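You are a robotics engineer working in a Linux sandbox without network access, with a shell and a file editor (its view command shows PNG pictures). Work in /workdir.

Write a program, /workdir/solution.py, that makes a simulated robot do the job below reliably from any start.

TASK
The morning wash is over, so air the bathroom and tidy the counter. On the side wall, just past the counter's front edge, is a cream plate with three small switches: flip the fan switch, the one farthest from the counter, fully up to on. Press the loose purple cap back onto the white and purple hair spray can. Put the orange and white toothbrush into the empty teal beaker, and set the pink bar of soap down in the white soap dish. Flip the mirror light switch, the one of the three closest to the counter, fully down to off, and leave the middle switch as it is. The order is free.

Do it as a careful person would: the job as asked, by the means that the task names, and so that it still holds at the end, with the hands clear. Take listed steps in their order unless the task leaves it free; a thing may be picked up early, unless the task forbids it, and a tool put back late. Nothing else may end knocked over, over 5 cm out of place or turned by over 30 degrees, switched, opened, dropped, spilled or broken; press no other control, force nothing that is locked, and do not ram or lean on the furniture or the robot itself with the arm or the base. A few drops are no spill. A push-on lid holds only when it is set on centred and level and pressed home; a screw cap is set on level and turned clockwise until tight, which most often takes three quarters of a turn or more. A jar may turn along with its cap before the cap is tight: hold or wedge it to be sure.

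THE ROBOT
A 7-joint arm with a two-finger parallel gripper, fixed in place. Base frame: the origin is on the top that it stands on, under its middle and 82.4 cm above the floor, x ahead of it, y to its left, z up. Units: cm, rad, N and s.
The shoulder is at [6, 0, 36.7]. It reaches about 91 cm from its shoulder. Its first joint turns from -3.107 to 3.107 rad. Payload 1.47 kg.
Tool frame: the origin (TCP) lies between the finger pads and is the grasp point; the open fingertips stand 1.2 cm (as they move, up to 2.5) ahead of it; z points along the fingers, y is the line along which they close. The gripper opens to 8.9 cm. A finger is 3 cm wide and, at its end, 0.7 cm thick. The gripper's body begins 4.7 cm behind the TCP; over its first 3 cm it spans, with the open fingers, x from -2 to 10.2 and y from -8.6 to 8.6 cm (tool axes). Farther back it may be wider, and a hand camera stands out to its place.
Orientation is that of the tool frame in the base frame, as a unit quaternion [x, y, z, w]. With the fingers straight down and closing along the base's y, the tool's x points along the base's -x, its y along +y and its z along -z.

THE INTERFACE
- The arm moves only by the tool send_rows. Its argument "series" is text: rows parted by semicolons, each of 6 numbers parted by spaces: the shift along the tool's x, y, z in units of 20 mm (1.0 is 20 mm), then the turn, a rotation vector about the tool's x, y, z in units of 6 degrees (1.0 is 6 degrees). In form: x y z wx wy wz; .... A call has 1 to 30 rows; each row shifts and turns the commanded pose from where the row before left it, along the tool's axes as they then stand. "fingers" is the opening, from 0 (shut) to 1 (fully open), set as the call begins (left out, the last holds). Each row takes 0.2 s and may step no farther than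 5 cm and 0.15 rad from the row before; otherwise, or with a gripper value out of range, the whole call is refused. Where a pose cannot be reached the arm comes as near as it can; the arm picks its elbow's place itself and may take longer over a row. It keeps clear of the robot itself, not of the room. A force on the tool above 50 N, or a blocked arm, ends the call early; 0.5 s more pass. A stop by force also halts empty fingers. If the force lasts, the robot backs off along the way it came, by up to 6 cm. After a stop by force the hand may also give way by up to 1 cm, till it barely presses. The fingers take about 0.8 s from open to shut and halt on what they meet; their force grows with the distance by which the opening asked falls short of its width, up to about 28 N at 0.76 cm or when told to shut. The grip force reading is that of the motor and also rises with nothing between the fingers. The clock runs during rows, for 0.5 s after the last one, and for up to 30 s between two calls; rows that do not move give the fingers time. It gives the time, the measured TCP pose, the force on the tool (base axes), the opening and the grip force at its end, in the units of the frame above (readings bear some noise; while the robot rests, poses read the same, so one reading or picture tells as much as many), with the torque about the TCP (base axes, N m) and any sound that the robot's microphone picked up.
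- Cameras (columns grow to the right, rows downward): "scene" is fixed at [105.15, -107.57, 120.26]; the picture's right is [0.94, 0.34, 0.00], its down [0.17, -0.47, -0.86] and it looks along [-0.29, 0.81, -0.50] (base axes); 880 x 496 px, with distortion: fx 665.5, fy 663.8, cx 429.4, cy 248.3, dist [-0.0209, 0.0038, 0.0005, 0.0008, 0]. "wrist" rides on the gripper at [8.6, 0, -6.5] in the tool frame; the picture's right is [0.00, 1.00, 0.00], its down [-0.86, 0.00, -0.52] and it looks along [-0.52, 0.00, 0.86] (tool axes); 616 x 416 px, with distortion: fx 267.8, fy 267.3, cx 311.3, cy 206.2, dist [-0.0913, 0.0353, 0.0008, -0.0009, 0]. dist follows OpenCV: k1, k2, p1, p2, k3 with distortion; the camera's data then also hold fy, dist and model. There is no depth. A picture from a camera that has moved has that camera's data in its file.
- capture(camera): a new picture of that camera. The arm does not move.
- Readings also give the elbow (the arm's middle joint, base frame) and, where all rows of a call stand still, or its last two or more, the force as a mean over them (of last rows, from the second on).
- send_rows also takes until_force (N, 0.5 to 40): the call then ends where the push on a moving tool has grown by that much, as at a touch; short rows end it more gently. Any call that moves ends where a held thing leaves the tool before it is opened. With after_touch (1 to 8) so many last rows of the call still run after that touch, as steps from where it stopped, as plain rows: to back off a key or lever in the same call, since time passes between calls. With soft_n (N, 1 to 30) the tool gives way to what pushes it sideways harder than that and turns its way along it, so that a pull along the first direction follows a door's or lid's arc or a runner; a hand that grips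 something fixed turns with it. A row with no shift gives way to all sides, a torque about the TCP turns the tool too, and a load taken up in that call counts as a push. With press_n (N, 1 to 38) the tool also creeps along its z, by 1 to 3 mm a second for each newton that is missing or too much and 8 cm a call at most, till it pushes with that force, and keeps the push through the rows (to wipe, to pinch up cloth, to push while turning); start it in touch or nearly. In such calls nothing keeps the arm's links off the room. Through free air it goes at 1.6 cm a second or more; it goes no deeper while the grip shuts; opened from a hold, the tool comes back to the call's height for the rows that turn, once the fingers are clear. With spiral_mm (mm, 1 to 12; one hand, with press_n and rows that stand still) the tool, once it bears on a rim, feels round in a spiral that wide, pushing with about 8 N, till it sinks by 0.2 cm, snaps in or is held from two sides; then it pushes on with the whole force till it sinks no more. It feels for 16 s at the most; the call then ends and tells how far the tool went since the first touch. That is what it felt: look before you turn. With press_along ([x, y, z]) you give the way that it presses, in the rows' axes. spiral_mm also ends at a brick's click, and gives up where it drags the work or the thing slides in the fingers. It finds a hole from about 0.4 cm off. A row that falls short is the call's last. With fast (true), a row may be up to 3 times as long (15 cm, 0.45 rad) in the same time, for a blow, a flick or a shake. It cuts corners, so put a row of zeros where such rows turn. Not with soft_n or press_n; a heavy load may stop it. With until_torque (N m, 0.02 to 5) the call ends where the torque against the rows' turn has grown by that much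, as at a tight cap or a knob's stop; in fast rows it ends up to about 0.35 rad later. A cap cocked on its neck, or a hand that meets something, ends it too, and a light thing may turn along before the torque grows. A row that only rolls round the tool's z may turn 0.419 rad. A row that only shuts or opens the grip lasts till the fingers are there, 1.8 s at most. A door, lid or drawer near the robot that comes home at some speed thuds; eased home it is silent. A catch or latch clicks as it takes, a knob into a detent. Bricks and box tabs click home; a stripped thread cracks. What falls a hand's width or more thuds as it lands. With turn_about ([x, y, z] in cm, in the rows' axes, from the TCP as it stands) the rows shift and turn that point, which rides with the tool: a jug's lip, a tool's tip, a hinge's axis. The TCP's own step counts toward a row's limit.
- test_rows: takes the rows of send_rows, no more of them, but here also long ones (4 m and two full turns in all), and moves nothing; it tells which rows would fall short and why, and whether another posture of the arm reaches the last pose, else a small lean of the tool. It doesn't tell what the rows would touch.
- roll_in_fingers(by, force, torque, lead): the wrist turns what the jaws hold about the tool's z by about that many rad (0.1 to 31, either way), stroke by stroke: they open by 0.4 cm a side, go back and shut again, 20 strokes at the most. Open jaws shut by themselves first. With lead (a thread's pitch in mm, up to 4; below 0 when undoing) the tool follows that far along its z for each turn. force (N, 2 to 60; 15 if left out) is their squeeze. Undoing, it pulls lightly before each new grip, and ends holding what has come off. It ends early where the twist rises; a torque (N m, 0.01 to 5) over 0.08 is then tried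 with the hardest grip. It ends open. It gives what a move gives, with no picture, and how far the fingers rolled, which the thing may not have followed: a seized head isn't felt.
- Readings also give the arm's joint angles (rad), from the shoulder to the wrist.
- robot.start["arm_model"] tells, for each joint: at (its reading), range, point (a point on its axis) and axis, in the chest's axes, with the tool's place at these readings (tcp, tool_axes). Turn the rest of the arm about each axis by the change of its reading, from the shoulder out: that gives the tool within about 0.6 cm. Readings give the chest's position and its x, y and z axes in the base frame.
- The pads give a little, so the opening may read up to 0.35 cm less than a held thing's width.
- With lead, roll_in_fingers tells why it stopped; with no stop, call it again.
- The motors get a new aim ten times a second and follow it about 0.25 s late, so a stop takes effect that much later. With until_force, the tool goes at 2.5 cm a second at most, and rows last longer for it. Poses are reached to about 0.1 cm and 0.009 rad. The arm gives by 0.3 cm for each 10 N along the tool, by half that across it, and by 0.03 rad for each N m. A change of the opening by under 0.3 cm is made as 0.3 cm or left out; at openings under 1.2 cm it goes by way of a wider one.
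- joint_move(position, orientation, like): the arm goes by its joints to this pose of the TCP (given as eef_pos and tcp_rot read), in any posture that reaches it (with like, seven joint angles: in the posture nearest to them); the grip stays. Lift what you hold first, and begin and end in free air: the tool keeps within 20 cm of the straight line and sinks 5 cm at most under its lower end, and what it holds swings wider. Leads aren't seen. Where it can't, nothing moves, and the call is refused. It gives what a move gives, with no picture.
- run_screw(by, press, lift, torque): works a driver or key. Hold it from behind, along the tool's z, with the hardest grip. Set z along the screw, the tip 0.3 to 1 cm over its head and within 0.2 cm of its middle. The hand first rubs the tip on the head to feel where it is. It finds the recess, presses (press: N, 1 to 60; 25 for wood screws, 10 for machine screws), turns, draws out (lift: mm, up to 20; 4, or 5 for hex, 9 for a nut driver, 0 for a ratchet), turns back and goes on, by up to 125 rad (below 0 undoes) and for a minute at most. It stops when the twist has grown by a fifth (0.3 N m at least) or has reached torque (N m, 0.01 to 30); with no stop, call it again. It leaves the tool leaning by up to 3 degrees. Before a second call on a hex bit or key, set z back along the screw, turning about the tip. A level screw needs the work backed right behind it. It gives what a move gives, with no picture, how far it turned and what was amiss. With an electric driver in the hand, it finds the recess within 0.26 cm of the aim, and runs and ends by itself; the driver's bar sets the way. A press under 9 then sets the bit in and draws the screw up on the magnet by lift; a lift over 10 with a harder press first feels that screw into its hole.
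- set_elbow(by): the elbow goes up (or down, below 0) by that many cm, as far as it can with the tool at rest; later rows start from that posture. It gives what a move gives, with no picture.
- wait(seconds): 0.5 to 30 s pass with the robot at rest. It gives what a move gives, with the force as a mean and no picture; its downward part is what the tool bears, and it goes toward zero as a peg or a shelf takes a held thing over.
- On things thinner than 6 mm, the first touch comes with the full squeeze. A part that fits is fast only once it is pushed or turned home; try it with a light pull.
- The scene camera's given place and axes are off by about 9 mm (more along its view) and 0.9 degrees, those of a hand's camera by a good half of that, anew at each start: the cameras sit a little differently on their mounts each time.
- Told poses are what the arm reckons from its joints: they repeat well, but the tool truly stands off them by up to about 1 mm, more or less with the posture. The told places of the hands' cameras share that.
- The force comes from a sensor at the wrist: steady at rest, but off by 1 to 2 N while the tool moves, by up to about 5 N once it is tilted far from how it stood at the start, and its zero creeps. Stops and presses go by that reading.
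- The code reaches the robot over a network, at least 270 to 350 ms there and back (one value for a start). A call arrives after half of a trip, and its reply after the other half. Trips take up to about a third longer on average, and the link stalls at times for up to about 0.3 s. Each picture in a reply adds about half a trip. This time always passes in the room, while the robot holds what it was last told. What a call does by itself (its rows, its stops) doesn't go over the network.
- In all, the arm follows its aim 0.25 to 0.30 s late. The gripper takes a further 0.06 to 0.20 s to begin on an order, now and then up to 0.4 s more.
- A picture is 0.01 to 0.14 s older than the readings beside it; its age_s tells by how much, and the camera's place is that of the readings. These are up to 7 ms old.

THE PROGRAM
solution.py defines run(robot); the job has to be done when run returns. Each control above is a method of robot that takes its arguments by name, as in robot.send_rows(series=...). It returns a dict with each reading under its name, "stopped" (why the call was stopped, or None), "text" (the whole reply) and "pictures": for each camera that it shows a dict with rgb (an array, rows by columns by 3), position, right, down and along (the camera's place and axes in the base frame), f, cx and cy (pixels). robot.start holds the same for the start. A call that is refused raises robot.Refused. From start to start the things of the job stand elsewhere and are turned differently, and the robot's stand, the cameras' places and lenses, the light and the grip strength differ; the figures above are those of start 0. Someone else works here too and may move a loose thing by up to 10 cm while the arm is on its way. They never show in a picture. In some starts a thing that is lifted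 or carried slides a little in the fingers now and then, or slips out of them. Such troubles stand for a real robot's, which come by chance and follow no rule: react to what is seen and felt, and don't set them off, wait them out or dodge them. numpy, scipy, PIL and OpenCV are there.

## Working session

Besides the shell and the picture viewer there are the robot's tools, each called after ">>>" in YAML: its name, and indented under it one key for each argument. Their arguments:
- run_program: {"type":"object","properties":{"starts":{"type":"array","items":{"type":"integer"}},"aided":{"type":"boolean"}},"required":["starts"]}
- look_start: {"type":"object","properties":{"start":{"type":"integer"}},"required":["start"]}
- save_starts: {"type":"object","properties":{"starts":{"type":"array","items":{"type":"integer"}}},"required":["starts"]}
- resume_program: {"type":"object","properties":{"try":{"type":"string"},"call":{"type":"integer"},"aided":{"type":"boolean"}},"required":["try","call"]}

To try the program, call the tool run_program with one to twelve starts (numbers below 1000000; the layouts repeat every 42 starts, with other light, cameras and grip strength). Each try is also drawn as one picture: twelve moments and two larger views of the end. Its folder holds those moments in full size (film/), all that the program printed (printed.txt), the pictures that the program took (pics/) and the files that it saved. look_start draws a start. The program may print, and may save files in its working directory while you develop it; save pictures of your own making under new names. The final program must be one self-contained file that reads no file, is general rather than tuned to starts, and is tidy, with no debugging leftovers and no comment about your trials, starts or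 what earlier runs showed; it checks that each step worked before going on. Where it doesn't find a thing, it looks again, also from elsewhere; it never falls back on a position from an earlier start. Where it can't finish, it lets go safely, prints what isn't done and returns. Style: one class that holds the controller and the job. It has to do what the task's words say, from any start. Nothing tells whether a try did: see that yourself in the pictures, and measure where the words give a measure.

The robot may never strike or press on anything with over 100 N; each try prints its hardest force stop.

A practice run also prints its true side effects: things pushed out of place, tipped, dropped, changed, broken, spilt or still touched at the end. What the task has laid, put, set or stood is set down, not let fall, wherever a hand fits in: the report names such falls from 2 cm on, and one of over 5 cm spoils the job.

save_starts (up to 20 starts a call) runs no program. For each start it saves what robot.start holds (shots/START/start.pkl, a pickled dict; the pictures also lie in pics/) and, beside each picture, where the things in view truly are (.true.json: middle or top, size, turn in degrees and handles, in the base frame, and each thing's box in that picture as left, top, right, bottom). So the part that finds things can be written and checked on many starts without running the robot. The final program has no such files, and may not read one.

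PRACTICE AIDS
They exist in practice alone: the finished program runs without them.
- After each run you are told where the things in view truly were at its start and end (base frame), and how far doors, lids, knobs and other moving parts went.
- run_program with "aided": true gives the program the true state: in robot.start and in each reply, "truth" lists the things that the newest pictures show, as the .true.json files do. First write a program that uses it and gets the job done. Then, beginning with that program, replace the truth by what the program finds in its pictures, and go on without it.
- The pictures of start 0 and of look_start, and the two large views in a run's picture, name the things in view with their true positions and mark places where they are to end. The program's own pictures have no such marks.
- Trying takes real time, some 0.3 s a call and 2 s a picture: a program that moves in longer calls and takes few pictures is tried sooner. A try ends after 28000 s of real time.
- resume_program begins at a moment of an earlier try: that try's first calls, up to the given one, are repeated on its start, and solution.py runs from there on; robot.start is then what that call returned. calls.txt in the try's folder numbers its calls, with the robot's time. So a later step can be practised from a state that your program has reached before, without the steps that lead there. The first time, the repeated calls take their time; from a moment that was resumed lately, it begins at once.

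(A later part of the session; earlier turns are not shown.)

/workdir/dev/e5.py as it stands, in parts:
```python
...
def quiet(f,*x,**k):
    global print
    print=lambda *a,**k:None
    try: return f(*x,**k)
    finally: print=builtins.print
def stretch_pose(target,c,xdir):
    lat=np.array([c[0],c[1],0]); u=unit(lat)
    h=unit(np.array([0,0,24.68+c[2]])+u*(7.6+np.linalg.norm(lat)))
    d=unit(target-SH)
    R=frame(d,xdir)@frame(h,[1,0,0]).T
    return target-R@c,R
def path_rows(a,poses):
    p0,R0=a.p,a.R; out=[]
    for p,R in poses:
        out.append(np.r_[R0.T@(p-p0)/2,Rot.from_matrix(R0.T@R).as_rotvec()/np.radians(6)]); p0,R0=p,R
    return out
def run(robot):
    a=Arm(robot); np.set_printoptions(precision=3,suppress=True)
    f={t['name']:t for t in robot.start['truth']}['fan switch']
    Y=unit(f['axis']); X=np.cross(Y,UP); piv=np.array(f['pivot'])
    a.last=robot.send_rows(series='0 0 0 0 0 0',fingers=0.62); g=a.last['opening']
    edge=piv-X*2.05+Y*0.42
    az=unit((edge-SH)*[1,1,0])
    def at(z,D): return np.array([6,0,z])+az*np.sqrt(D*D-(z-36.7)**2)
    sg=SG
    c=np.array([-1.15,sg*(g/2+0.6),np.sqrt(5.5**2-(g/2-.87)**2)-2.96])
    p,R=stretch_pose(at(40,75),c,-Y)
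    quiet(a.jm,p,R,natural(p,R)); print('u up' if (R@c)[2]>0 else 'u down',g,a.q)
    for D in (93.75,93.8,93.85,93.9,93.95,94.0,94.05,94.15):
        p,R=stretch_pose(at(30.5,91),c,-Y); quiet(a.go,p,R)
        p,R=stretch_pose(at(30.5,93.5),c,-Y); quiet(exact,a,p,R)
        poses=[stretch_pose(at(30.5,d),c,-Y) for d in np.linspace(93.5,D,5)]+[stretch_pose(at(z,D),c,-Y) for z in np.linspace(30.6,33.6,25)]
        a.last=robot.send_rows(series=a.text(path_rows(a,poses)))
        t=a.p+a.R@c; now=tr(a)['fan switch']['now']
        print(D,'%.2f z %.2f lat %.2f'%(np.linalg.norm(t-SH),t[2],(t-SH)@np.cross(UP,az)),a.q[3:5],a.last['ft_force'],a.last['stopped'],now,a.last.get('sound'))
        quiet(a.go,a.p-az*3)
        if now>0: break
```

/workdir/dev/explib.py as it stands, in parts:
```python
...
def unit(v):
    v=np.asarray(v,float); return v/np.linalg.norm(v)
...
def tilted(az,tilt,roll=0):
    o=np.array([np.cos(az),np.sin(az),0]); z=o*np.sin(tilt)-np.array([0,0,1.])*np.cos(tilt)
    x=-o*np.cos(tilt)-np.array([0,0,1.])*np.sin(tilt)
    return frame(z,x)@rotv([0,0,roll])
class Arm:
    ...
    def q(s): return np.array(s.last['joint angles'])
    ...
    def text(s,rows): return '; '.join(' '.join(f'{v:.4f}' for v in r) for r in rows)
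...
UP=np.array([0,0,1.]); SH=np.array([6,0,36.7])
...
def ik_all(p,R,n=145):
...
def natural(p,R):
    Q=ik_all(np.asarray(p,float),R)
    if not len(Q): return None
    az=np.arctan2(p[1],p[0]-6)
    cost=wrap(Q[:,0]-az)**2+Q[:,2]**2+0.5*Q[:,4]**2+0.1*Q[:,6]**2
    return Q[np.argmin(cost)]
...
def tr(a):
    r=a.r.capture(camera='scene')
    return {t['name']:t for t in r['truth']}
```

>>> run_program:
  starts: [1,2,7]
  aided: true

```text
start 1: the program ran to its end; ended at 134 s after 71 calls; force stops 0; side effects: none; picture: runs/009_start1/film.png
truly, at the start (base frame, cm): fan switch middle [93.4, -36.6, 32.0], turned to -26.0 degrees (shut -26.0, open 26.0); hair spray can middle [86.5, -6.4, 7.7], turned -20.0 degrees; toothbrush middle [64.5, -4.3, 0.8], turned -88.0 degrees; tooth beaker middle [70.9, 4.4, 5.0], turned 1.0 degrees; bar of soap middle [45.7, -1.9, 1.5], turned 77.0 degrees; soap dish middle [30.0, -2.7, 1.2], turned 23.0 degrees; mirror light switch middle [93.4, -27.4, 33.2], turned to 26.0 degrees (shut -26.0, open 26.0)
truly, at the end (base frame, cm): fan switch middle [93.4, -36.6, 32.0], turned to -26.0 degrees (shut -26.0, open 26.0); hair spray can middle [86.5, -6.4, 7.7], turned -20.0 degrees; toothbrush middle [64.5, -4.3, 0.8], turned -88.0 degrees; tooth beaker middle [70.9, 4.4, 5.0], turned 1.0 degrees; bar of soap middle [45.7, -1.9, 1.5], turned 77.0 degrees; soap dish middle [30.0, -2.7, 1.2], turned 23.0 degrees; mirror light switch middle [93.4, -27.4, 33.2], turned to 26.0 degrees (shut -26.0, open 26.0); ceiling light switch middle [93.4, -32.0, 33.2], turned to 26.0 degrees (shut -26.0, open 26.0)
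truly, parts that move: fan switch turns from -26 (shut) to 26 (open) degrees: -26 at the start, -26 to -26 on the way, -26 at the end; mirror light switch turns from -26 (shut) to 26 (open) degrees: 26 at the start, 26 to 26 on the way, 26 at the end; ceiling light switch turns from -26 (shut) to 26 (open) degrees: 26 at the start, 26 to 26 on the way, 26 at the end
u up 5.47 [-0.38   0.503  0.099  1.941  0.417 -0.581  1.265]
93.75 93.76 z 33.53 lat 0.01 [0.494 0.604] [-0.5, -1.2, -0.3] None -26.0 None
93.8 93.82 z 33.41 lat 0.06 [0.443 0.644] [-0.5, -0.7, 0.2] None -26.0 None
93.85 93.82 z 33.62 lat -0.02 [0.442 0.667] [-0.1, -0.7, 0.3] None -26.0 None
93.9 93.89 z 33.53 lat 0.08 [0.449 0.412] [-0.6, -1.0, 0.1] None -26.0 None
93.95 93.90 z 33.45 lat -0.14 [0.485 0.264] [-0.7, -1.3, 0.2] None -26.0 None
94.0 93.91 z 33.52 lat 0.05 [0.487 0.246] [-0.8, -0.9, 0.3] None -26.0 None
94.05 93.96 z 33.51 lat -0.01 [0.337 0.061] [-0.8, -1.0, 0.2] None -26.0 None
94.15 93.99 z 33.44 lat 0.06 [ 0.401 -0.009] [-1.2, -1.1, 0.1] None -26.0 None

start 2: the program ran to its end; ended at 128 s after 67 calls; force stops 0; side effects: none; picture: runs/009_start2/film.png
truly, at the start (base frame, cm): fan switch middle [93.4, -36.6, 32.0], turned to -26.0 degrees (shut -26.0, open 26.0); hair spray can middle [86.1, -4.0, 7.7], turned 35.0 degrees; toothbrush middle [72.1, -10.9, 0.8], turned 26.0 degrees; tooth beaker middle [56.5, -9.8, 5.0], turned -147.0 degrees; bar of soap middle [29.2, -0.1, 1.5], turned -131.0 degrees; soap dish middle [45.0, -3.6, 1.2], turned 87.0 degrees; mirror light switch middle [93.4, -27.4, 33.2], turned to 26.0 degrees (shut -26.0, open 26.0)
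truly, at the end (base frame, cm): fan switch middle [93.4, -36.6, 32.0], turned to -26.0 degrees (shut -26.0, open 26.0); hair spray can middle [86.1, -4.0, 7.7], turned 35.0 degrees; toothbrush middle [72.1, -10.9, 0.8], turned 26.0 degrees; tooth beaker middle [56.5, -9.8, 5.0], turned -147.0 degrees; bar of soap middle [29.2, -0.1, 1.5], turned -131.0 degrees; soap dish middle [45.0, -3.6, 1.2], turned 87.0 degrees; mirror light switch middle [93.4, -27.4, 33.2], turned to 26.0 degrees (shut -26.0, open 26.0); ceiling light switch middle [93.4, -32.0, 33.2], turned to 26.0 degrees (shut -26.0, open 26.0)
truly, parts that move: fan switch turns from -26 (shut) to 26 (open) degrees: -26 at the start, -26 to -25.9 on the way, -26 at the end; mirror light switch turns from -26 (shut) to 26 (open) degrees: 26 at the start, 26 to 26 on the way, 26 at the end; ceiling light switch turns from -26 (shut) to 26 (open) degrees: 26 at the start, 26 to 26 on the way, 26 at the end
u up 5.49 [-0.375  0.497  0.091  1.944  0.407 -0.576  1.285]
93.75 93.78 z 33.57 lat 0.06 [0.482 0.6  ] [-0.7, 0.8, 0.3] None -26.0 None
93.8 93.78 z 33.49 lat 0.02 [0.457 0.665] [-0.8, 0.7, 0.3] None -26.0 None
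93.85 93.82 z 33.58 lat -0.01 [0.436 0.696] [-0.9, 0.7, 0.3] None -26.0 None
93.9 93.94 z 33.54 lat 0.06 [0.339 0.241] [-0.8, 0.6, 0.2] None -26.0 None
93.95 93.96 z 33.49 lat 0.01 [0.339 0.14 ] [-0.8, 0.6, 0.2] None -26.0 None
94.0 93.99 z 33.45 lat 0.07 [0.386 0.019] [-0.6, 1.0, 0.0] None -26.0 None
94.05 93.96 z 33.50 lat 0.05 [0.344 0.016] [-0.8, 0.7, 0.2] None -25.9 None
94.15 93.98 z 33.45 lat 0.04 [0.436 0.   ] [-0.5, 0.5, 0.1] None -26.0 None

start 7: the program ran to its end; ended at 123 s after 54 calls; force stops 0; side effects: none; picture: runs/009_start7/film.png
truly, at the start (base frame, cm): fan switch middle [92.0, 40.2, 32.0], turned to -26.0 degrees (shut -26.0, open 26.0); hair spray can middle [61.2, 53.0, 7.7], turned 5.0 degrees; toothbrush middle [51.6, 40.3, 0.8], turned 45.0 degrees; tooth beaker middle [47.1, 49.3, 5.0], turned 116.0 degrees; bar of soap middle [40.9, 22.2, 1.5], turned -118.0 degrees; soap dish middle [19.7, 20.6, 1.2], turned 158.0 degrees; mirror light switch middle [85.5, 46.7, 33.2], turned to 26.0 degrees (shut -26.0, open 26.0); refill cap middle [-2.5, 52.0, 18.9], turned 39.0 degrees
truly, at the end (base frame, cm): fan switch middle [92.0, 40.2, 32.0], turned to -26.0 degrees (shut -26.0, open 26.0); hair spray can middle [61.2, 53.0, 7.7], turned 5.0 degrees; toothbrush middle [51.6, 40.3, 0.8], turned 45.0 degrees; tooth beaker middle [47.1, 49.3, 5.0], turned 116.0 degrees; bar of soap middle [40.9, 22.2, 1.5], turned -118.0 degrees; soap dish middle [19.7, 20.6, 1.2], turned 158.0 degrees; mirror light switch middle [85.5, 46.7, 33.2], turned to 26.0 degrees (shut -26.0, open 26.0); ceiling light switch middle [88.7, 43.4, 33.2], turned to 26.0 degrees (shut -26.0, open 26.0)
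truly, parts that move: fan switch turns from -26 (shut) to 26 (open) degrees: -26 at the start, -26 to -26 on the way, -26 at the end; mirror light switch turns from -26 (shut) to 26 (open) degrees: 26 at the start, 26 to 26 on the way, 26 at the end; ceiling light switch turns from -26 (shut) to 26 (open) degrees: 26 at the start, 26 to 26 on the way, 26 at the end
u up 5.48 [ 0.452  0.501  0.099  1.941  0.41  -0.579  1.267]
93.75 93.75 z 33.53 lat 0.02 [0.492 0.609] [0.0, -0.2, 0.7] None -26.0 None
93.8 93.83 z 33.42 lat 0.17 [0.44  0.648] [0.2, 0.5, 0.3] None -26.0 None
93.85 93.88 z 33.42 lat -0.00 [0.44  0.473] [0.3, -0.4, 0.3] None -26.0 None
93.9 93.84 z 33.47 lat 0.03 [0.461 0.48 ] [-0.1, -0.1, 0.3] None -26.0 None
93.95 93.91 z 33.50 lat 0.00 [0.325 0.126] [0.1, -0.1, 0.4] None -26.0 None
94.0 93.96 z 33.48 lat 0.05 [0.473 0.082] [0.0, -0.2, 0.4] None -26.0 None
94.05 93.94 z 33.55 lat 0.12 [0.325 0.042] [0.1, -0.3, 0.3] None -26.0 None
94.15 93.99 z 33.45 lat 0.09 [0.394 0.012] [0.1, 0.0, -0.1] None -26.0 None
```

```bash
cd /workdir; python3 - <<'E'
s=open('dev/e5.py').read()
s=s[:s.index('def run')]+'''def run(robot):
    a=Arm(robot); np.set_printoptions(precision=3,suppress=True)
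    f={t['name']:t for t in robot.start['truth']}['fan switch']
    Y=unit(f['axis']); X=np.cross(Y,UP); piv=np.array(f['pivot'])
    a.last=robot.send_rows(series='0 0 0 0 0 0',fingers=0.58); g=a.last['opening']
    def at(z,D): return np.array([6,0,z])+az*np.sqrt(D*D-(z-36.7)**2)
    for sx,sg in ((1,1),(-1,-1),(-1,1)):
        az=unit((piv-SH)*[1,1,0])
        c=np.array([1.5*sx,sg*(g/2+0.6),np.sqrt(5.5**2-(g/2-.87)**2)-2.96])
        xd=(Y+0.5*UP) if sx>0 else -Y
        p,R=stretch_pose(at(36,80),c,xd)
        quiet(a.jm,p,R,natural(p,R)); print(sx,'u up' if (R@c)[2]>(R@[0,0,c[2]])[2] else 'u down',g,a.q)
        for off in (0.0,0.15,0.3,0.45):
            az=unit((piv-X*2.05+Y*off-SH)*[1,1,0]); D=94.1
            p,R=stretch_pose(at(30.5,91),c,xd); quiet(a.go,p,R)
            p,R=stretch_pose(at(30.8,93.5),c,xd); quiet(exact,a,p,R)
            poses=[stretch_pose(at(30.8,d),c,xd) for d in np.linspace(93.5,D,8)]+[stretch_pose(at(z,D),c,xd) for z in np.linspace(30.9,32.3,14)]
            a.last=robot.send_rows(series=a.text(path_rows(a,poses)))
            t=a.p+a.R@c; now=tr(a)['fan switch']['now']
            print(off,'%.2f z %.2f lat %.2f'%(np.linalg.norm(t-SH),t[2],(t-piv)@Y),a.q[3:5],a.last['ft_force'],now,end=' | ')
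            poses=[stretch_pose(at(z,D),c,xd) for z in np.linspace(32.4,33.6,8)]
            a.last=robot.send_rows(series=a.text(path_rows(a,poses)))
            now=tr(a)['fan switch']['now']; print(now,a.last['ft_force'])
            quiet(a.go,a.p-az*3)
            if now>0: return
'''
open('dev/e6.py','w').write(s)
E
cat dev/explib.py dev/e6.py > solution.py
```

```text
(no output)
```

>>> run_program:
  starts: [1,7,2]
  aided: true

```text
start 1: the program ran to its end; ended at 25 s after 13 calls; force stops 0; side effects: none; picture: runs/010_start1/film.png
truly, at the start (base frame, cm): fan switch middle [93.4, -36.6, 32.0], turned to -26.0 degrees (shut -26.0, open 26.0); hair spray can middle [86.5, -6.4, 7.7], turned -20.0 degrees; toothbrush middle [64.5, -4.3, 0.8], turned -88.0 degrees; tooth beaker middle [70.9, 4.4, 5.0], turned 1.0 degrees; bar of soap middle [45.7, -1.9, 1.5], turned 77.0 degrees; soap dish middle [30.0, -2.7, 1.2], turned 23.0 degrees; mirror light switch middle [93.4, -27.4, 33.2], turned to 26.0 degrees (shut -26.0, open 26.0)
truly, at the end (base frame, cm): fan switch middle [93.4, -36.6, 33.2], turned to 26.0 degrees (shut -26.0, open 26.0); hair spray can middle [86.5, -6.4, 7.7], turned -20.0 degrees; toothbrush middle [64.5, -4.3, 0.8], turned -88.0 degrees; tooth beaker middle [70.9, 4.4, 5.0], turned 1.0 degrees; bar of soap middle [45.7, -1.9, 1.5], turned 77.0 degrees; soap dish middle [30.0, -2.7, 1.2], turned 23.0 degrees; mirror light switch middle [93.4, -27.4, 33.2], turned to 26.0 degrees (shut -26.0, open 26.0); ceiling light switch middle [93.4, -32.0, 33.2], turned to 26.0 degrees (shut -26.0, open 26.0)
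truly, parts that move: fan switch turns from -26 (shut) to 26 (open) degrees: -26 at the start, -26 to 26 on the way, 26 at the end; mirror light switch turns from -26 (shut) to 26 (open) degrees: 26 at the start, 26 to 26 on the way, 26 at the end; ceiling light switch turns from -26 (shut) to 26 (open) degrees: 26 at the start, 26 to 26 on the way, 26 at the end
1 u up 5.21 [-0.422  0.665 -0.005  1.74  -0.164 -0.436 -0.915]
0.0 94.03 z 32.10 lat 0.01 [0.431 0.01 ] [-2.6, -1.7, -2.1] -23.2 | 26.0 [-4.0, -0.7, 0.6]

start 7: the program ran to its end; ended at 20 s after 10 calls; force stops 0; side effects: none; picture: runs/010_start7/film.png
truly, at the start (base frame, cm): fan switch middle [92.0, 40.2, 32.0], turned to -26.0 degrees (shut -26.0, open 26.0); hair spray can middle [61.2, 53.0, 7.7], turned 5.0 degrees; toothbrush middle [51.6, 40.3, 0.8], turned 45.0 degrees; tooth beaker middle [47.1, 49.3, 5.0], turned 116.0 degrees; bar of soap middle [40.9, 22.2, 1.5], turned -118.0 degrees; soap dish middle [19.7, 20.6, 1.2], turned 158.0 degrees; mirror light switch middle [85.5, 46.7, 33.2], turned to 26.0 degrees (shut -26.0, open 26.0); refill cap middle [-2.5, 52.0, 18.9], turned 39.0 degrees
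truly, at the end (base frame, cm): fan switch middle [92.0, 40.2, 33.2], turned to 26.0 degrees (shut -26.0, open 26.0); hair spray can middle [61.2, 53.0, 7.7], turned 5.0 degrees; tooth beaker middle [47.1, 49.3, 5.0], turned 116.0 degrees; bar of soap middle [40.9, 22.2, 1.5], turned -118.0 degrees; soap dish middle [19.7, 20.6, 1.2], turned 158.0 degrees; mirror light switch middle [85.5, 46.7, 33.2], turned to 26.0 degrees (shut -26.0, open 26.0); ceiling light switch middle [88.7, 43.4, 33.2], turned to 26.0 degrees (shut -26.0, open 26.0)
truly, parts that move: fan switch turns from -26 (shut) to 26 (open) degrees: -26 at the start, -26 to 26 on the way, 26 at the end; mirror light switch turns from -26 (shut) to 26 (open) degrees: 26 at the start, 26 to 26 on the way, 26 at the end; ceiling light switch turns from -26 (shut) to 26 (open) degrees: 26 at the start, 26 to 26 on the way, 26 at the end
1 u up 5.19 [ 0.442  0.665 -0.038  1.74  -0.152 -0.44  -0.915]
0.0 94.05 z 32.08 lat 0.05 [ 0.391 -0.045] [-1.0, -2.4, -1.4] -23.2 | 26.0 [0.5, -0.4, 0.7]

start 2: the program ran to its end; ended at 24 s after 13 calls; force stops 0; side effects: none; picture: runs/010_start2/film.png
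truly, at the start (base frame, cm): fan switch middle [93.4, -36.6, 32.0], turned to -26.0 degrees (shut -26.0, open 26.0); hair spray can middle [86.1, -4.0, 7.7], turned 35.0 degrees; toothbrush middle [72.1, -10.9, 0.8], turned 26.0 degrees; tooth beaker middle [56.5, -9.8, 5.0], turned -147.0 degrees; bar of soap middle [29.2, -0.1, 1.5], turned -131.0 degrees; soap dish middle [45.0, -3.6, 1.2], turned 87.0 degrees; mirror light switch middle [93.4, -27.4, 33.2], turned to 26.0 degrees (shut -26.0, open 26.0)
truly, at the end (base frame, cm): fan switch middle [93.4, -36.6, 33.2], turned to 25.7 degrees (shut -26.0, open 26.0); hair spray can middle [86.1, -4.0, 7.7], turned 35.0 degrees; toothbrush middle [72.1, -10.9, 0.8], turned 26.0 degrees; tooth beaker middle [56.5, -9.8, 5.0], turned -147.0 degrees; bar of soap middle [29.2, -0.1, 1.5], turned -131.0 degrees; soap dish middle [45.0, -3.6, 1.2], turned 87.0 degrees; mirror light switch middle [93.4, -27.4, 33.2], turned to 26.0 degrees (shut -26.0, open 26.0); ceiling light switch middle [93.4, -32.0, 33.2], turned to 26.0 degrees (shut -26.0, open 26.0)
truly, parts that move: fan switch turns from -26 (shut) to 26 (open) degrees: -26 at the start, -26 to 25.9 on the way, 25.7 at the end; mirror light switch turns from -26 (shut) to 26 (open) degrees: 26 at the start, 26 to 26 on the way, 26 at the end; ceiling light switch turns from -26 (shut) to 26 (open) degrees: 26 at the start, 26 to 26 on the way, 26 at the end
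1 u up 5.19 [-0.41   0.667 -0.021  1.738 -0.171 -0.443 -0.904]
0.0 93.99 z 32.14 lat 0.01 [0.469 0.014] [-2.2, 0.2, -1.7] -23.4 | 25.9 [-3.6, 1.7, 1.1]
```

```bash
cd /workdir; python3 - <<'E'
s=open('dev/e5.py').read()
s=s[:s.index('def run')]+'''def run(robot):
    a=Arm(robot); np.set_printoptions(precision=2,suppress=True)
    f={t['name']:t for t in robot.start['truth']}['fan switch']
    Y=unit(f['axis']); X=np.cross(Y,UP); piv=np.array(f['pivot'])
    a.last=robot.send_rows(series='0 0 0 0 0 0',fingers=0.58); g=a.last['opening']
    def at(z,D): return np.array([6,0,z])+az*np.sqrt(D*D-(z-36.7)**2)
    for sx,sg,xd in ((1,1,Y+0.5*UP),(-1,-1,-Y-0.5*UP),(-1,1,-Y+0.5*UP)):
        az=unit((piv-SH)*[1,1,0])
        c=np.array([1.5*sx,sg*(g/2+0.6),np.sqrt(5.5**2-(g/2-.87)**2)-2.96])
        p,R=stretch_pose(at(36,80),c,xd)
        quiet(a.jm,p,R,natural(p,R)); print(sx,sg,'u',unit(R@(c*[1,1,0])),g,a.q)
        for off,D in ((-0.6,94.1),(-0.4,94.1),(-0.2,94.1),(0.0,94.1),(0.2,94.1),(0.4,94.1),(0,93.9),(0,93.8),(0,93.7)):
            az=unit((piv-X*2.05+Y*off-SH)*[1,1,0])
            p,R=stretch_pose(at(30.8,93.5),c,xd); quiet(exact,a,p,R)
            poses=[stretch_pose(at(30.8,d),c,xd) for d in np.linspace(93.5,D,8)]+[stretch_pose(at(z,D),c,xd) for z in np.linspace(30.9,32.5,14)]
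            F0=np.array(a.last['ft_force'])
            a.last=robot.send_rows(series=a.text(path_rows(a,poses)))
            t=a.p+a.R@c; now=tr(a)['fan switch']['now']
            print(off,'%.2f z %.2f lat %.2f'%(np.linalg.norm(t-SH),t[2],(t-piv)@Y),a.last['ft_force']-F0,now)
            quiet(a.go,a.p-az*1-UP*0.5)
            if now>0: return
'''
open('dev/e6.py','w').write(s)
E
cat dev/explib.py dev/e6.py > solution.py
```

```text
(no output)
```

>>> run_program:
  starts: [1]
  aided: true

```text
start 1: the program ran to its end; ended at 300 s after 162 calls; force stops 0; side effects: none; picture: runs/011_start1/film.png
truly, at the start (base frame, cm): fan switch middle [93.4, -36.6, 32.0], turned to -26.0 degrees (shut -26.0, open 26.0); hair spray can middle [86.5, -6.4, 7.7], turned -20.0 degrees; toothbrush middle [64.5, -4.3, 0.8], turned -88.0 degrees; tooth beaker middle [70.9, 4.4, 5.0], turned 1.0 degrees; bar of soap middle [45.7, -1.9, 1.5], turned 77.0 degrees; soap dish middle [30.0, -2.7, 1.2], turned 23.0 degrees; mirror light switch middle [93.4, -27.4, 33.2], turned to 26.0 degrees (shut -26.0, open 26.0)
truly, at the end (base frame, cm): fan switch middle [93.4, -36.6, 33.2], turned to 25.9 degrees (shut -26.0, open 26.0); hair spray can middle [86.5, -6.4, 7.7], turned -20.0 degrees; toothbrush middle [64.5, -4.3, 0.8], turned -88.0 degrees; tooth beaker middle [70.9, 4.4, 5.0], turned 1.0 degrees; bar of soap middle [45.7, -1.9, 1.5], turned 77.0 degrees; soap dish middle [30.0, -2.7, 1.2], turned 23.0 degrees; mirror light switch middle [93.4, -27.4, 33.2], turned to 26.0 degrees (shut -26.0, open 26.0); ceiling light switch middle [93.4, -32.0, 33.2], turned to 26.0 degrees (shut -26.0, open 26.0)
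truly, parts that move: fan switch turns from -26 (shut) to 26 (open) degrees: -26 at the start, -26 to 25.9 on the way, 25.9 at the end; mirror light switch turns from -26 (shut) to 26 (open) degrees: 26 at the start, 26 to 26 on the way, 26 at the end; ceiling light switch turns from -26 (shut) to 26 (open) degrees: 26 at the start, 26 to 26 on the way, 26 at the end
1 1 u [ 0.33 -0.22  0.92] 5.21 [-0.41  0.67 -0.02  1.74 -0.14 -0.44 -0.92]
-0.6 94.02 z 32.56 lat -0.35 [ 0.   0.  -0.2] -26.0
-0.4 94.03 z 32.43 lat -0.32 [ 0.   0.  -0.3] -25.6
-0.2 94.03 z 32.62 lat -0.14 [ 0.  -0.8 -0.3] -25.9
0.0 94.01 z 32.60 lat 0.01 [-3.1 -0.8 -1.9] -11.9
0.2 93.99 z 32.50 lat 0.09 [-3.1 -0.9 -1.5] -12.3
0.4 94.01 z 32.53 lat 0.43 [-1.2  0.9 -1. ] -19.7
0 93.97 z 32.61 lat -0.03 [-3.1 -0.6 -1.8] -13.4
0 93.88 z 32.58 lat 0.13 [-0.1 -0.3  0.4] -26.0
0 93.83 z 32.42 lat 0.13 [-0.1  0.   0.2] -26.0
-1 -1 u [ 0.33 -0.22  0.92] 5.21 [-0.56  0.67  0.23  1.74  0.09 -0.43  1.88]
-0.6 94.05 z 32.60 lat -0.51 [-0.3  0.2  0. ] -26.0
-0.4 94.01 z 32.60 lat -0.29 [-0.4 -0.2  0. ] -26.0
-0.2 94.03 z 32.51 lat -0.11 [ 0.  -0.5 -0.3] -26.0
0.0 94.01 z 32.45 lat -0.06 [-3.6 -1.  -1.9] -15.0
0.2 93.99 z 32.55 lat 0.13 [-3.7 -0.9 -0.8] -14.1
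0.4 94.04 z 32.60 lat 0.43 [-2.   0.7  1.1] -26.0
0 93.95 z 32.45 lat 0.10 [0.  0.1 0. ] -26.0
0 93.92 z 32.44 lat 0.08 [ 0.  -0.2  0.1] -26.0
0 93.80 z 32.50 lat 0.17 [ 0.1 -0.1 -0.6] -26.0
-1 1 u [ 0.31 -0.22 -0.92] 5.21 [ 0.38  0.99 -0.98  1.72 -2.81  1.13 -1.54]
-0.6 94.02 z 32.41 lat -0.56 [ 0.4  0.  -0.2] -26.0
-0.4 94.00 z 32.30 lat -0.44 [-0.4  0.3  0.1] -26.0
-0.2 94.02 z 32.44 lat -0.22 [-0.1 -0.2  0.3] -25.9
0.0 94.00 z 32.39 lat -0.17 [-4.6 -0.1 -0.2] -1.3
0.2 93.94 z 32.44 lat -0.05 [-3.9  0.5 -0.6] -0.2
0.4 94.02 z 32.41 lat 0.30 [ 0.1 -0.2 -0.1] 25.9
```

```bash
cd /workdir
python3 - <<'E'
s=open('dev/e5.py').read()
s=s[:s.index('def run')]+'''def run(robot):
    a=Arm(robot); np.set_printoptions(precision=2,suppress=True)
    f={t['name']:t for t in robot.start['truth']}['fan switch']
    Y=unit(f['axis']); X=np.cross(Y,UP); piv=np.array(f['pivot'])
    a.last=robot.send_rows(series='0 0 0 0 0 0',fingers=0.58); g=a.last['opening']
    def at(z,D): return np.array([6,0,z])+az*np.sqrt(D*D-(z-36.7)**2)
    for sx,sg,xd in ((-1,1,-Y+1.0*UP),(-1,1,-Y),(1,-1,Y-0.1*UP)):
        az=unit((piv-SH)*[1,1,0])
        c=np.array([1.5*sx,sg*(g/2+0.6),np.sqrt(5.5**2-(g/2-.87)**2)-2.96])
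        p,R=stretch_pose(at(33,93.9),c,xd); Q=ik_all(p,R,601); Q=Q[abs(Q[:,4])<0.5]; q=Q[np.argmin(abs(Q[:,0]-np.arctan2(az[1],az[0]))+abs(Q[:,4]))]
        p,R=stretch_pose(at(33,88),c,xd)
        quiet(a.jm,p,R,q); print(sx,sg,'u',unit(R@(c*[1,1,0])),a.q)
        for off,D in ((-0.2,94.1),(0.0,94.1),(0.2,94.1),(0.4,94.1),(0.6,94.1),(0.8,94.1),(1.0,94.1),(0.3,93.95),(0.3,93.88)):
            az=unit((piv-X*2.05+Y*off-SH)*[1,1,0])
            p,R=stretch_pose(at(30.6,93.6),c,xd); quiet(exact,a,p,R)
            poses=[stretch_pose(at(30.6,d),c,xd) for d in np.linspace(93.6,D,8)]+[stretch_pose(at(z,D),c,xd) for z in np.linspace(30.7,32.05,12)]
            F0=np.array(a.last['ft_force'])
            a.last=robot.send_rows(series=a.text(path_rows(a,poses)))
            t=a.p+a.R@c; now=tr(a)['fan switch']['now']
            print('(%.2f %.2f %.2f)'%(np.linalg.norm(t-SH)-94,t[2]-32,(t-piv)@Y),now,end='  ')
            quiet(a.go,a.p-az*0.3-UP*1.2)
            if now>0: return
        print(); quiet(a.go,a.p-az*12)
'''
open('dev/e6.py','w').write(s)
E
cat dev/explib.py dev/e6.py > solution.py
```

```text
(no output)
```

>>> run_program:
  starts: [1,7,12,14]
  aided: true

```text
start 1: the program ran to its end; ended at 84 s after 49 calls; force stops 0; side effects: none; picture: runs/012_start1/film.png
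truly, at the start (base frame, cm): fan switch middle [93.4, -36.6, 32.0], turned to -26.0 degrees (shut -26.0, open 26.0); hair spray can middle [86.5, -6.4, 7.7], turned -20.0 degrees; toothbrush middle [64.5, -4.3, 0.8], turned -88.0 degrees; tooth beaker middle [70.9, 4.4, 5.0], turned 1.0 degrees; bar of soap middle [45.7, -1.9, 1.5], turned 77.0 degrees; soap dish middle [30.0, -2.7, 1.2], turned 23.0 degrees; mirror light switch middle [93.4, -27.4, 33.2], turned to 26.0 degrees (shut -26.0, open 26.0)
truly, at the end (base frame, cm): fan switch middle [93.4, -36.6, 33.2], turned to 25.9 degrees (shut -26.0, open 26.0); hair spray can middle [86.5, -6.4, 7.7], turned -20.0 degrees; toothbrush middle [64.5, -4.3, 0.8], turned -88.0 degrees; tooth beaker middle [70.9, 4.4, 5.0], turned 1.0 degrees; bar of soap middle [45.7, -1.9, 1.5], turned 77.0 degrees; soap dish middle [30.0, -2.7, 1.2], turned 23.0 degrees; mirror light switch middle [93.4, -27.4, 33.2], turned to 26.0 degrees (shut -26.0, open 26.0); ceiling light switch middle [93.4, -32.0, 33.2], turned to 26.0 degrees (shut -26.0, open 26.0)
truly, parts that move: fan switch turns from -26 (shut) to 26 (open) degrees: -26 at the start, -26 to 25.9 on the way, 25.9 at the end; mirror light switch turns from -26 (shut) to 26 (open) degrees: 26 at the start, 26 to 26 on the way, 26 at the end; ceiling light switch turns from -26 (shut) to 26 (open) degrees: 26 at the start, 26 to 26 on the way, 26 at the end
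-1 1 u [ 0.17 -0.48 -0.86] [-0.46  0.96  0.05  1.26  2.89  0.97 -2.29]
(0.02 -0.21 -0.22) -22.0  (-0.04 -0.29 0.02) -22.4  (0.02 -0.57 0.12) -22.6  (0.02 -0.40 0.17) -17.2  (0.03 -0.27 0.32) -7.1  (-0.04 -0.24 0.63) -6.5  (0.01 0.20 0.93) 8.8

start 7: the program ran to its end; ended at 355 s after 195 calls; force stops 0; side effects: none; picture: runs/012_start7/film.png
truly, at the start (base frame, cm): fan switch middle [92.0, 40.2, 32.0], turned to -26.0 degrees (shut -26.0, open 26.0); hair spray can middle [61.2, 53.0, 7.7], turned 5.0 degrees; toothbrush middle [51.6, 40.3, 0.8], turned 45.0 degrees; tooth beaker middle [47.1, 49.3, 5.0], turned 116.0 degrees; bar of soap middle [40.9, 22.2, 1.5], turned -118.0 degrees; soap dish middle [19.7, 20.6, 1.2], turned 158.0 degrees; mirror light switch middle [85.5, 46.7, 33.2], turned to 26.0 degrees (shut -26.0, open 26.0); refill cap middle [-2.5, 52.0, 18.9], turned 39.0 degrees
truly, at the end (base frame, cm): fan switch middle [92.0, 40.2, 32.0], turned to -26.0 degrees (shut -26.0, open 26.0); hair spray can middle [61.2, 53.0, 7.7], turned 5.0 degrees; tooth beaker middle [47.1, 49.3, 5.0], turned 116.0 degrees; bar of soap middle [40.9, 22.2, 1.5], turned -118.0 degrees; soap dish middle [19.7, 20.6, 1.2], turned 158.0 degrees; mirror light switch middle [85.5, 46.7, 33.2], turned to 26.0 degrees (shut -26.0, open 26.0); ceiling light switch middle [88.7, 43.4, 33.2], turned to 26.0 degrees (shut -26.0, open 26.0)
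truly, parts that move: fan switch turns from -26 (shut) to 26 (open) degrees: -26 at the start, -26 to -14.3 on the way, -26 at the end; mirror light switch turns from -26 (shut) to 26 (open) degrees: 26 at the start, 26 to 26 on the way, 26 at the end; ceiling light switch turns from -26 (shut) to 26 (open) degrees: 26 at the start, 26 to 26 on the way, 26 at the end
-1 1 u [ 0.47 -0.19 -0.86] [-0.18  1.32  1.1   1.17  2.39  0.67 -2.84]
(0.01 -0.04 -0.17) -26.0  (0.00 -0.29 0.07) -23.7  (-0.05 -0.31 0.34) -22.8  (0.02 -0.25 0.27) -16.9  (-0.01 -0.39 0.59) -19.4  (0.02 -0.14 0.69) -14.3  (-0.02 0.16 1.02) -25.9  (-0.01 -0.32 0.22) -23.5  (-0.10 -0.11 0.40) -23.2  
-1 1 u [ 0.16  0.47 -0.87] [ 1.12  1.7  -1.67  1.09 -2.08  0.38 -0.89]
(-0.28 -0.02 -0.04) -25.9  (-0.01 -0.12 0.11) -24.1  (-0.03 -0.34 0.25) -23.4  (-0.07 -0.36 0.49) -23.3  (-0.03 -0.40 0.61) -23.8  (0.05 -0.42 0.72) -23.6  (0.03 -0.37 0.88) -23.3  (-0.08 -0.30 0.36) -23.1  (-0.10 -0.15 0.37) -23.3  
1 -1 u [ 0.2   0.39 -0.9 ] [ 0.97  1.18 -0.85  1.22 -2.59  0.82  1.75]
(0.02 0.10 -0.07) -25.5  (-0.04 0.12 0.03) -25.5  (-0.02 -0.05 0.10) -26.0  (-0.04 -0.38 0.44) -23.5  (0.02 -0.32 0.54) -24.6  (0.02 -0.40 0.67) -24.3  (0.03 -0.30 0.86) -25.0  (-0.01 -0.33 0.27) -23.4  (-0.14 0.10 0.33) -26.0

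start 12: the program ran to its end; ended at 89 s after 50 calls; force stops 0; side effects: none; picture: runs/012_start12/film.png
truly, at the start (base frame, cm): fan switch middle [93.4, -36.6, 32.0], turned to -26.0 degrees (shut -26.0, open 26.0); hair spray can middle [61.1, -0.5, 7.7], turned 180.0 degrees; toothbrush middle [75.8, -10.2, 0.8], turned -27.0 degrees; tooth beaker middle [71.2, 4.8, 5.0], turned 35.0 degrees; bar of soap middle [27.8, 11.6, 1.5], turned 76.0 degrees; soap dish middle [33.1, -7.8, 1.2], turned 5.0 degrees; mirror light switch middle [93.4, -27.4, 33.2], turned to 26.0 degrees (shut -26.0, open 26.0); refill cap middle [35.0, 38.5, 18.9], turned -6.0 degrees
truly, at the end (base frame, cm): fan switch middle [93.4, -36.6, 33.2], turned to 25.9 degrees (shut -26.0, open 26.0); tooth beaker middle [71.2, 4.8, 5.0], turned 35.0 degrees; bar of soap middle [27.8, 11.6, 1.5], turned 76.0 degrees; soap dish middle [33.1, -7.8, 1.2], turned 5.0 degrees; mirror light switch middle [93.4, -27.4, 33.2], turned to 26.0 degrees (shut -26.0, open 26.0); ceiling light switch middle [93.4, -32.0, 33.2], turned to 26.0 degrees (shut -26.0, open 26.0)
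truly, parts that move: fan switch turns from -26 (shut) to 26 (open) degrees: -26 at the start, -26 to 25.9 on the way, 25.9 at the end; mirror light switch turns from -26 (shut) to 26 (open) degrees: 26 at the start, 26 to 26 on the way, 26 at the end; ceiling light switch turns from -26 (shut) to 26 (open) degrees: 26 at the start, 26 to 26 on the way, 26 at the end
-1 1 u [ 0.17 -0.48 -0.86] [-0.46  0.95  0.06  1.26  2.89  0.97 -2.29]
(0.02 -0.21 -0.24) -23.9  (-0.04 -0.34 0.05) -23.8  (-0.06 -0.42 0.22) -20.1  (-0.03 -0.24 0.23) -11.2  (0.02 -0.14 0.47) -3.9  (0.02 -0.24 0.57) -5.5  (-0.05 0.32 0.89) 7.2

start 14: the program ran to its end; ended at 323 s after 180 calls; force stops 0; side effects: none; picture: runs/012_start14/film.png
truly, at the start (base frame, cm): fan switch middle [92.0, 40.2, 32.0], turned to -26.0 degrees (shut -26.0, open 26.0); hair spray can middle [44.0, 36.3, 7.7], turned -69.0 degrees; toothbrush middle [62.3, 50.7, 0.8], turned -145.0 degrees; tooth beaker middle [46.9, 52.2, 5.0], turned -64.0 degrees; bar of soap middle [14.1, 23.0, 1.5], turned 24.0 degrees; soap dish middle [32.5, 38.2, 1.2], turned 45.0 degrees; mirror light switch middle [85.5, 46.7, 33.2], turned to 26.0 degrees (shut -26.0, open 26.0)
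truly, at the end (base frame, cm): fan switch middle [92.0, 40.2, 32.0], turned to -26.0 degrees (shut -26.0, open 26.0); hair spray can middle [44.0, 36.3, 7.7], turned -69.0 degrees; toothbrush middle [62.3, 50.7, 0.8], turned -145.0 degrees; tooth beaker middle [46.9, 52.2, 5.0], turned -64.0 degrees; bar of soap middle [14.1, 23.0, 1.5], turned 24.0 degrees; soap dish middle [32.5, 38.2, 1.2], turned 45.0 degrees; mirror light switch middle [85.5, 46.7, 33.2], turned to 26.0 degrees (shut -26.0, open 26.0); ceiling light switch middle [88.7, 43.4, 33.2], turned to 26.0 degrees (shut -26.0, open 26.0)
truly, parts that move: fan switch turns from -26 (shut) to 26 (open) degrees: -26 at the start, -26 to -11.6 on the way, -26 at the end; mirror light switch turns from -26 (shut) to 26 (open) degrees: 26 at the start, 26 to 26 on the way, 26 at the end; ceiling light switch turns from -26 (shut) to 26 (open) degrees: 26 at the start, 26 to 26 on the way, 26 at the end
-1 1 u [ 0.47 -0.19 -0.86] [-0.19  1.32  1.1   1.18  2.4   0.68 -2.84]
(-0.01 0.12 -0.07) -26.0  (0.03 -0.23 0.03) -25.7  (0.03 -0.32 0.22) -24.2  (-0.05 -0.25 0.38) -21.9  (0.03 -0.26 0.48) -16.7  (0.01 -0.47 0.67) -23.4  (0.01 -0.33 0.96) -11.6  (-0.03 -0.25 0.29) -24.7  (-0.13 0.08 0.29) -26.0  
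-1 1 u [ 0.16  0.47 -0.87] [ 1.13  1.68 -1.64  1.1  -2.11  0.4  -0.89]
(-0.21 -0.04 -0.02) -26.0  (-0.28 0.08 0.14) -26.0  (-0.27 -0.13 0.36) -26.0  (0.01 -0.38 0.50) -25.3  (-0.00 -0.27 0.63) -23.9  (0.02 -0.26 0.80) -24.6  (-0.03 -0.03 0.97) -24.3  (-0.07 -0.26 0.47) -24.5  (-0.10 -0.02 0.40) -25.2  
1 -1 u [ 0.2   0.38 -0.9 ] [ 0.82  1.05 -0.56  1.24 -2.74  0.91  1.6 ]
(0.01 0.06 -0.21) -25.6  (-0.02 0.02 -0.06) -25.5  (-0.01 -0.25 0.20) -24.0  (-0.02 -0.32 0.41) -24.1  (0.00 -0.34 0.56) -24.5  (-0.02 -0.30 0.67) -24.3  (-0.00 -0.17 0.90) -25.1  (-0.07 -0.05 0.35) -24.6  (-0.17 -0.05 0.32) -26.0
```

```bash
cd /workdir; python3 - <<'E'
s=open('dev/e5.py').read()
s=s[:s.index('def run')]+'''def run(robot):
    a=Arm(robot); np.set_printoptions(precision=2,suppress=True)
    f={t['name']:t for t in robot.start['truth']}['fan switch']
    Y=unit(f['axis']); X=np.cross(Y,UP); piv=np.array(f['pivot'])
    a.last=robot.send_rows(series='0 0 0 0 0 0',fingers=0.58); g=a.last['opening']
    def at(z,D): return np.array([6,0,z])+az*np.sqrt(D*D-(z-36.7)**2)
    for sx,sg,xd in ((-1,1,-Y+1.0*UP),):
        az=unit((piv-SH)*[1,1,0])
        c=np.array([1.5*sx,sg*(g/2+0.6),np.sqrt(5.5**2-(g/2-.87)**2)-2.96])
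        p,R=stretch_pose(at(33,93.9),c,xd); Q=ik_all(p,R,601); Q=Q[abs(Q[:,4])<0.5]; q=Q[np.argmin(abs(Q[:,0]-np.arctan2(az[1],az[0]))+abs(Q[:,4]))]
        p,R=stretch_pose(at(33,88),c,xd)
        quiet(a.jm,p,R,q); print(q,a.q)
        for off,D in ((0.6,94.1),(0.9,94.1),(0.3,94.1)):
            az=unit((piv-X*2.05+Y*off-SH)*[1,1,0])
            p,R=stretch_pose(at(30.6,93.6),c,xd); quiet(exact,a,p,R)
            poses=[stretch_pose(at(30.6,d),c,xd) for d in np.linspace(93.6,D,8)]+[stretch_pose(at(z,D),c,xd) for z in np.linspace(30.7,31.5,6)]
            F0=np.array(a.last['ft_force'])
            a.last=robot.send_rows(series=a.text(path_rows(a,poses)))
            for k in range(7):
                a.last=robot.send_rows(series=a.text([np.r_[a.R.T@[0,0,0.1]/2,0,0,0]]*3))
                t=a.p+a.R@c; now=tr(a)['fan switch']['now']; F=a.last['ft_force']-F0
                print('(%.2f %.2f %.2f)'%(np.linalg.norm(t-SH)-94,t[2]-32,(t-piv)@Y),np.round([F@X,F@Y,F[2]]),now,end='  ')
                if now>20: break
            print(a.q)
            quiet(a.go,a.p-az*1.3)
            if now>0: return
'''
open('dev/e6.py','w').write(s)
E
cat dev/explib.py dev/e6.py > solution.py
```

```text
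(no output)
```

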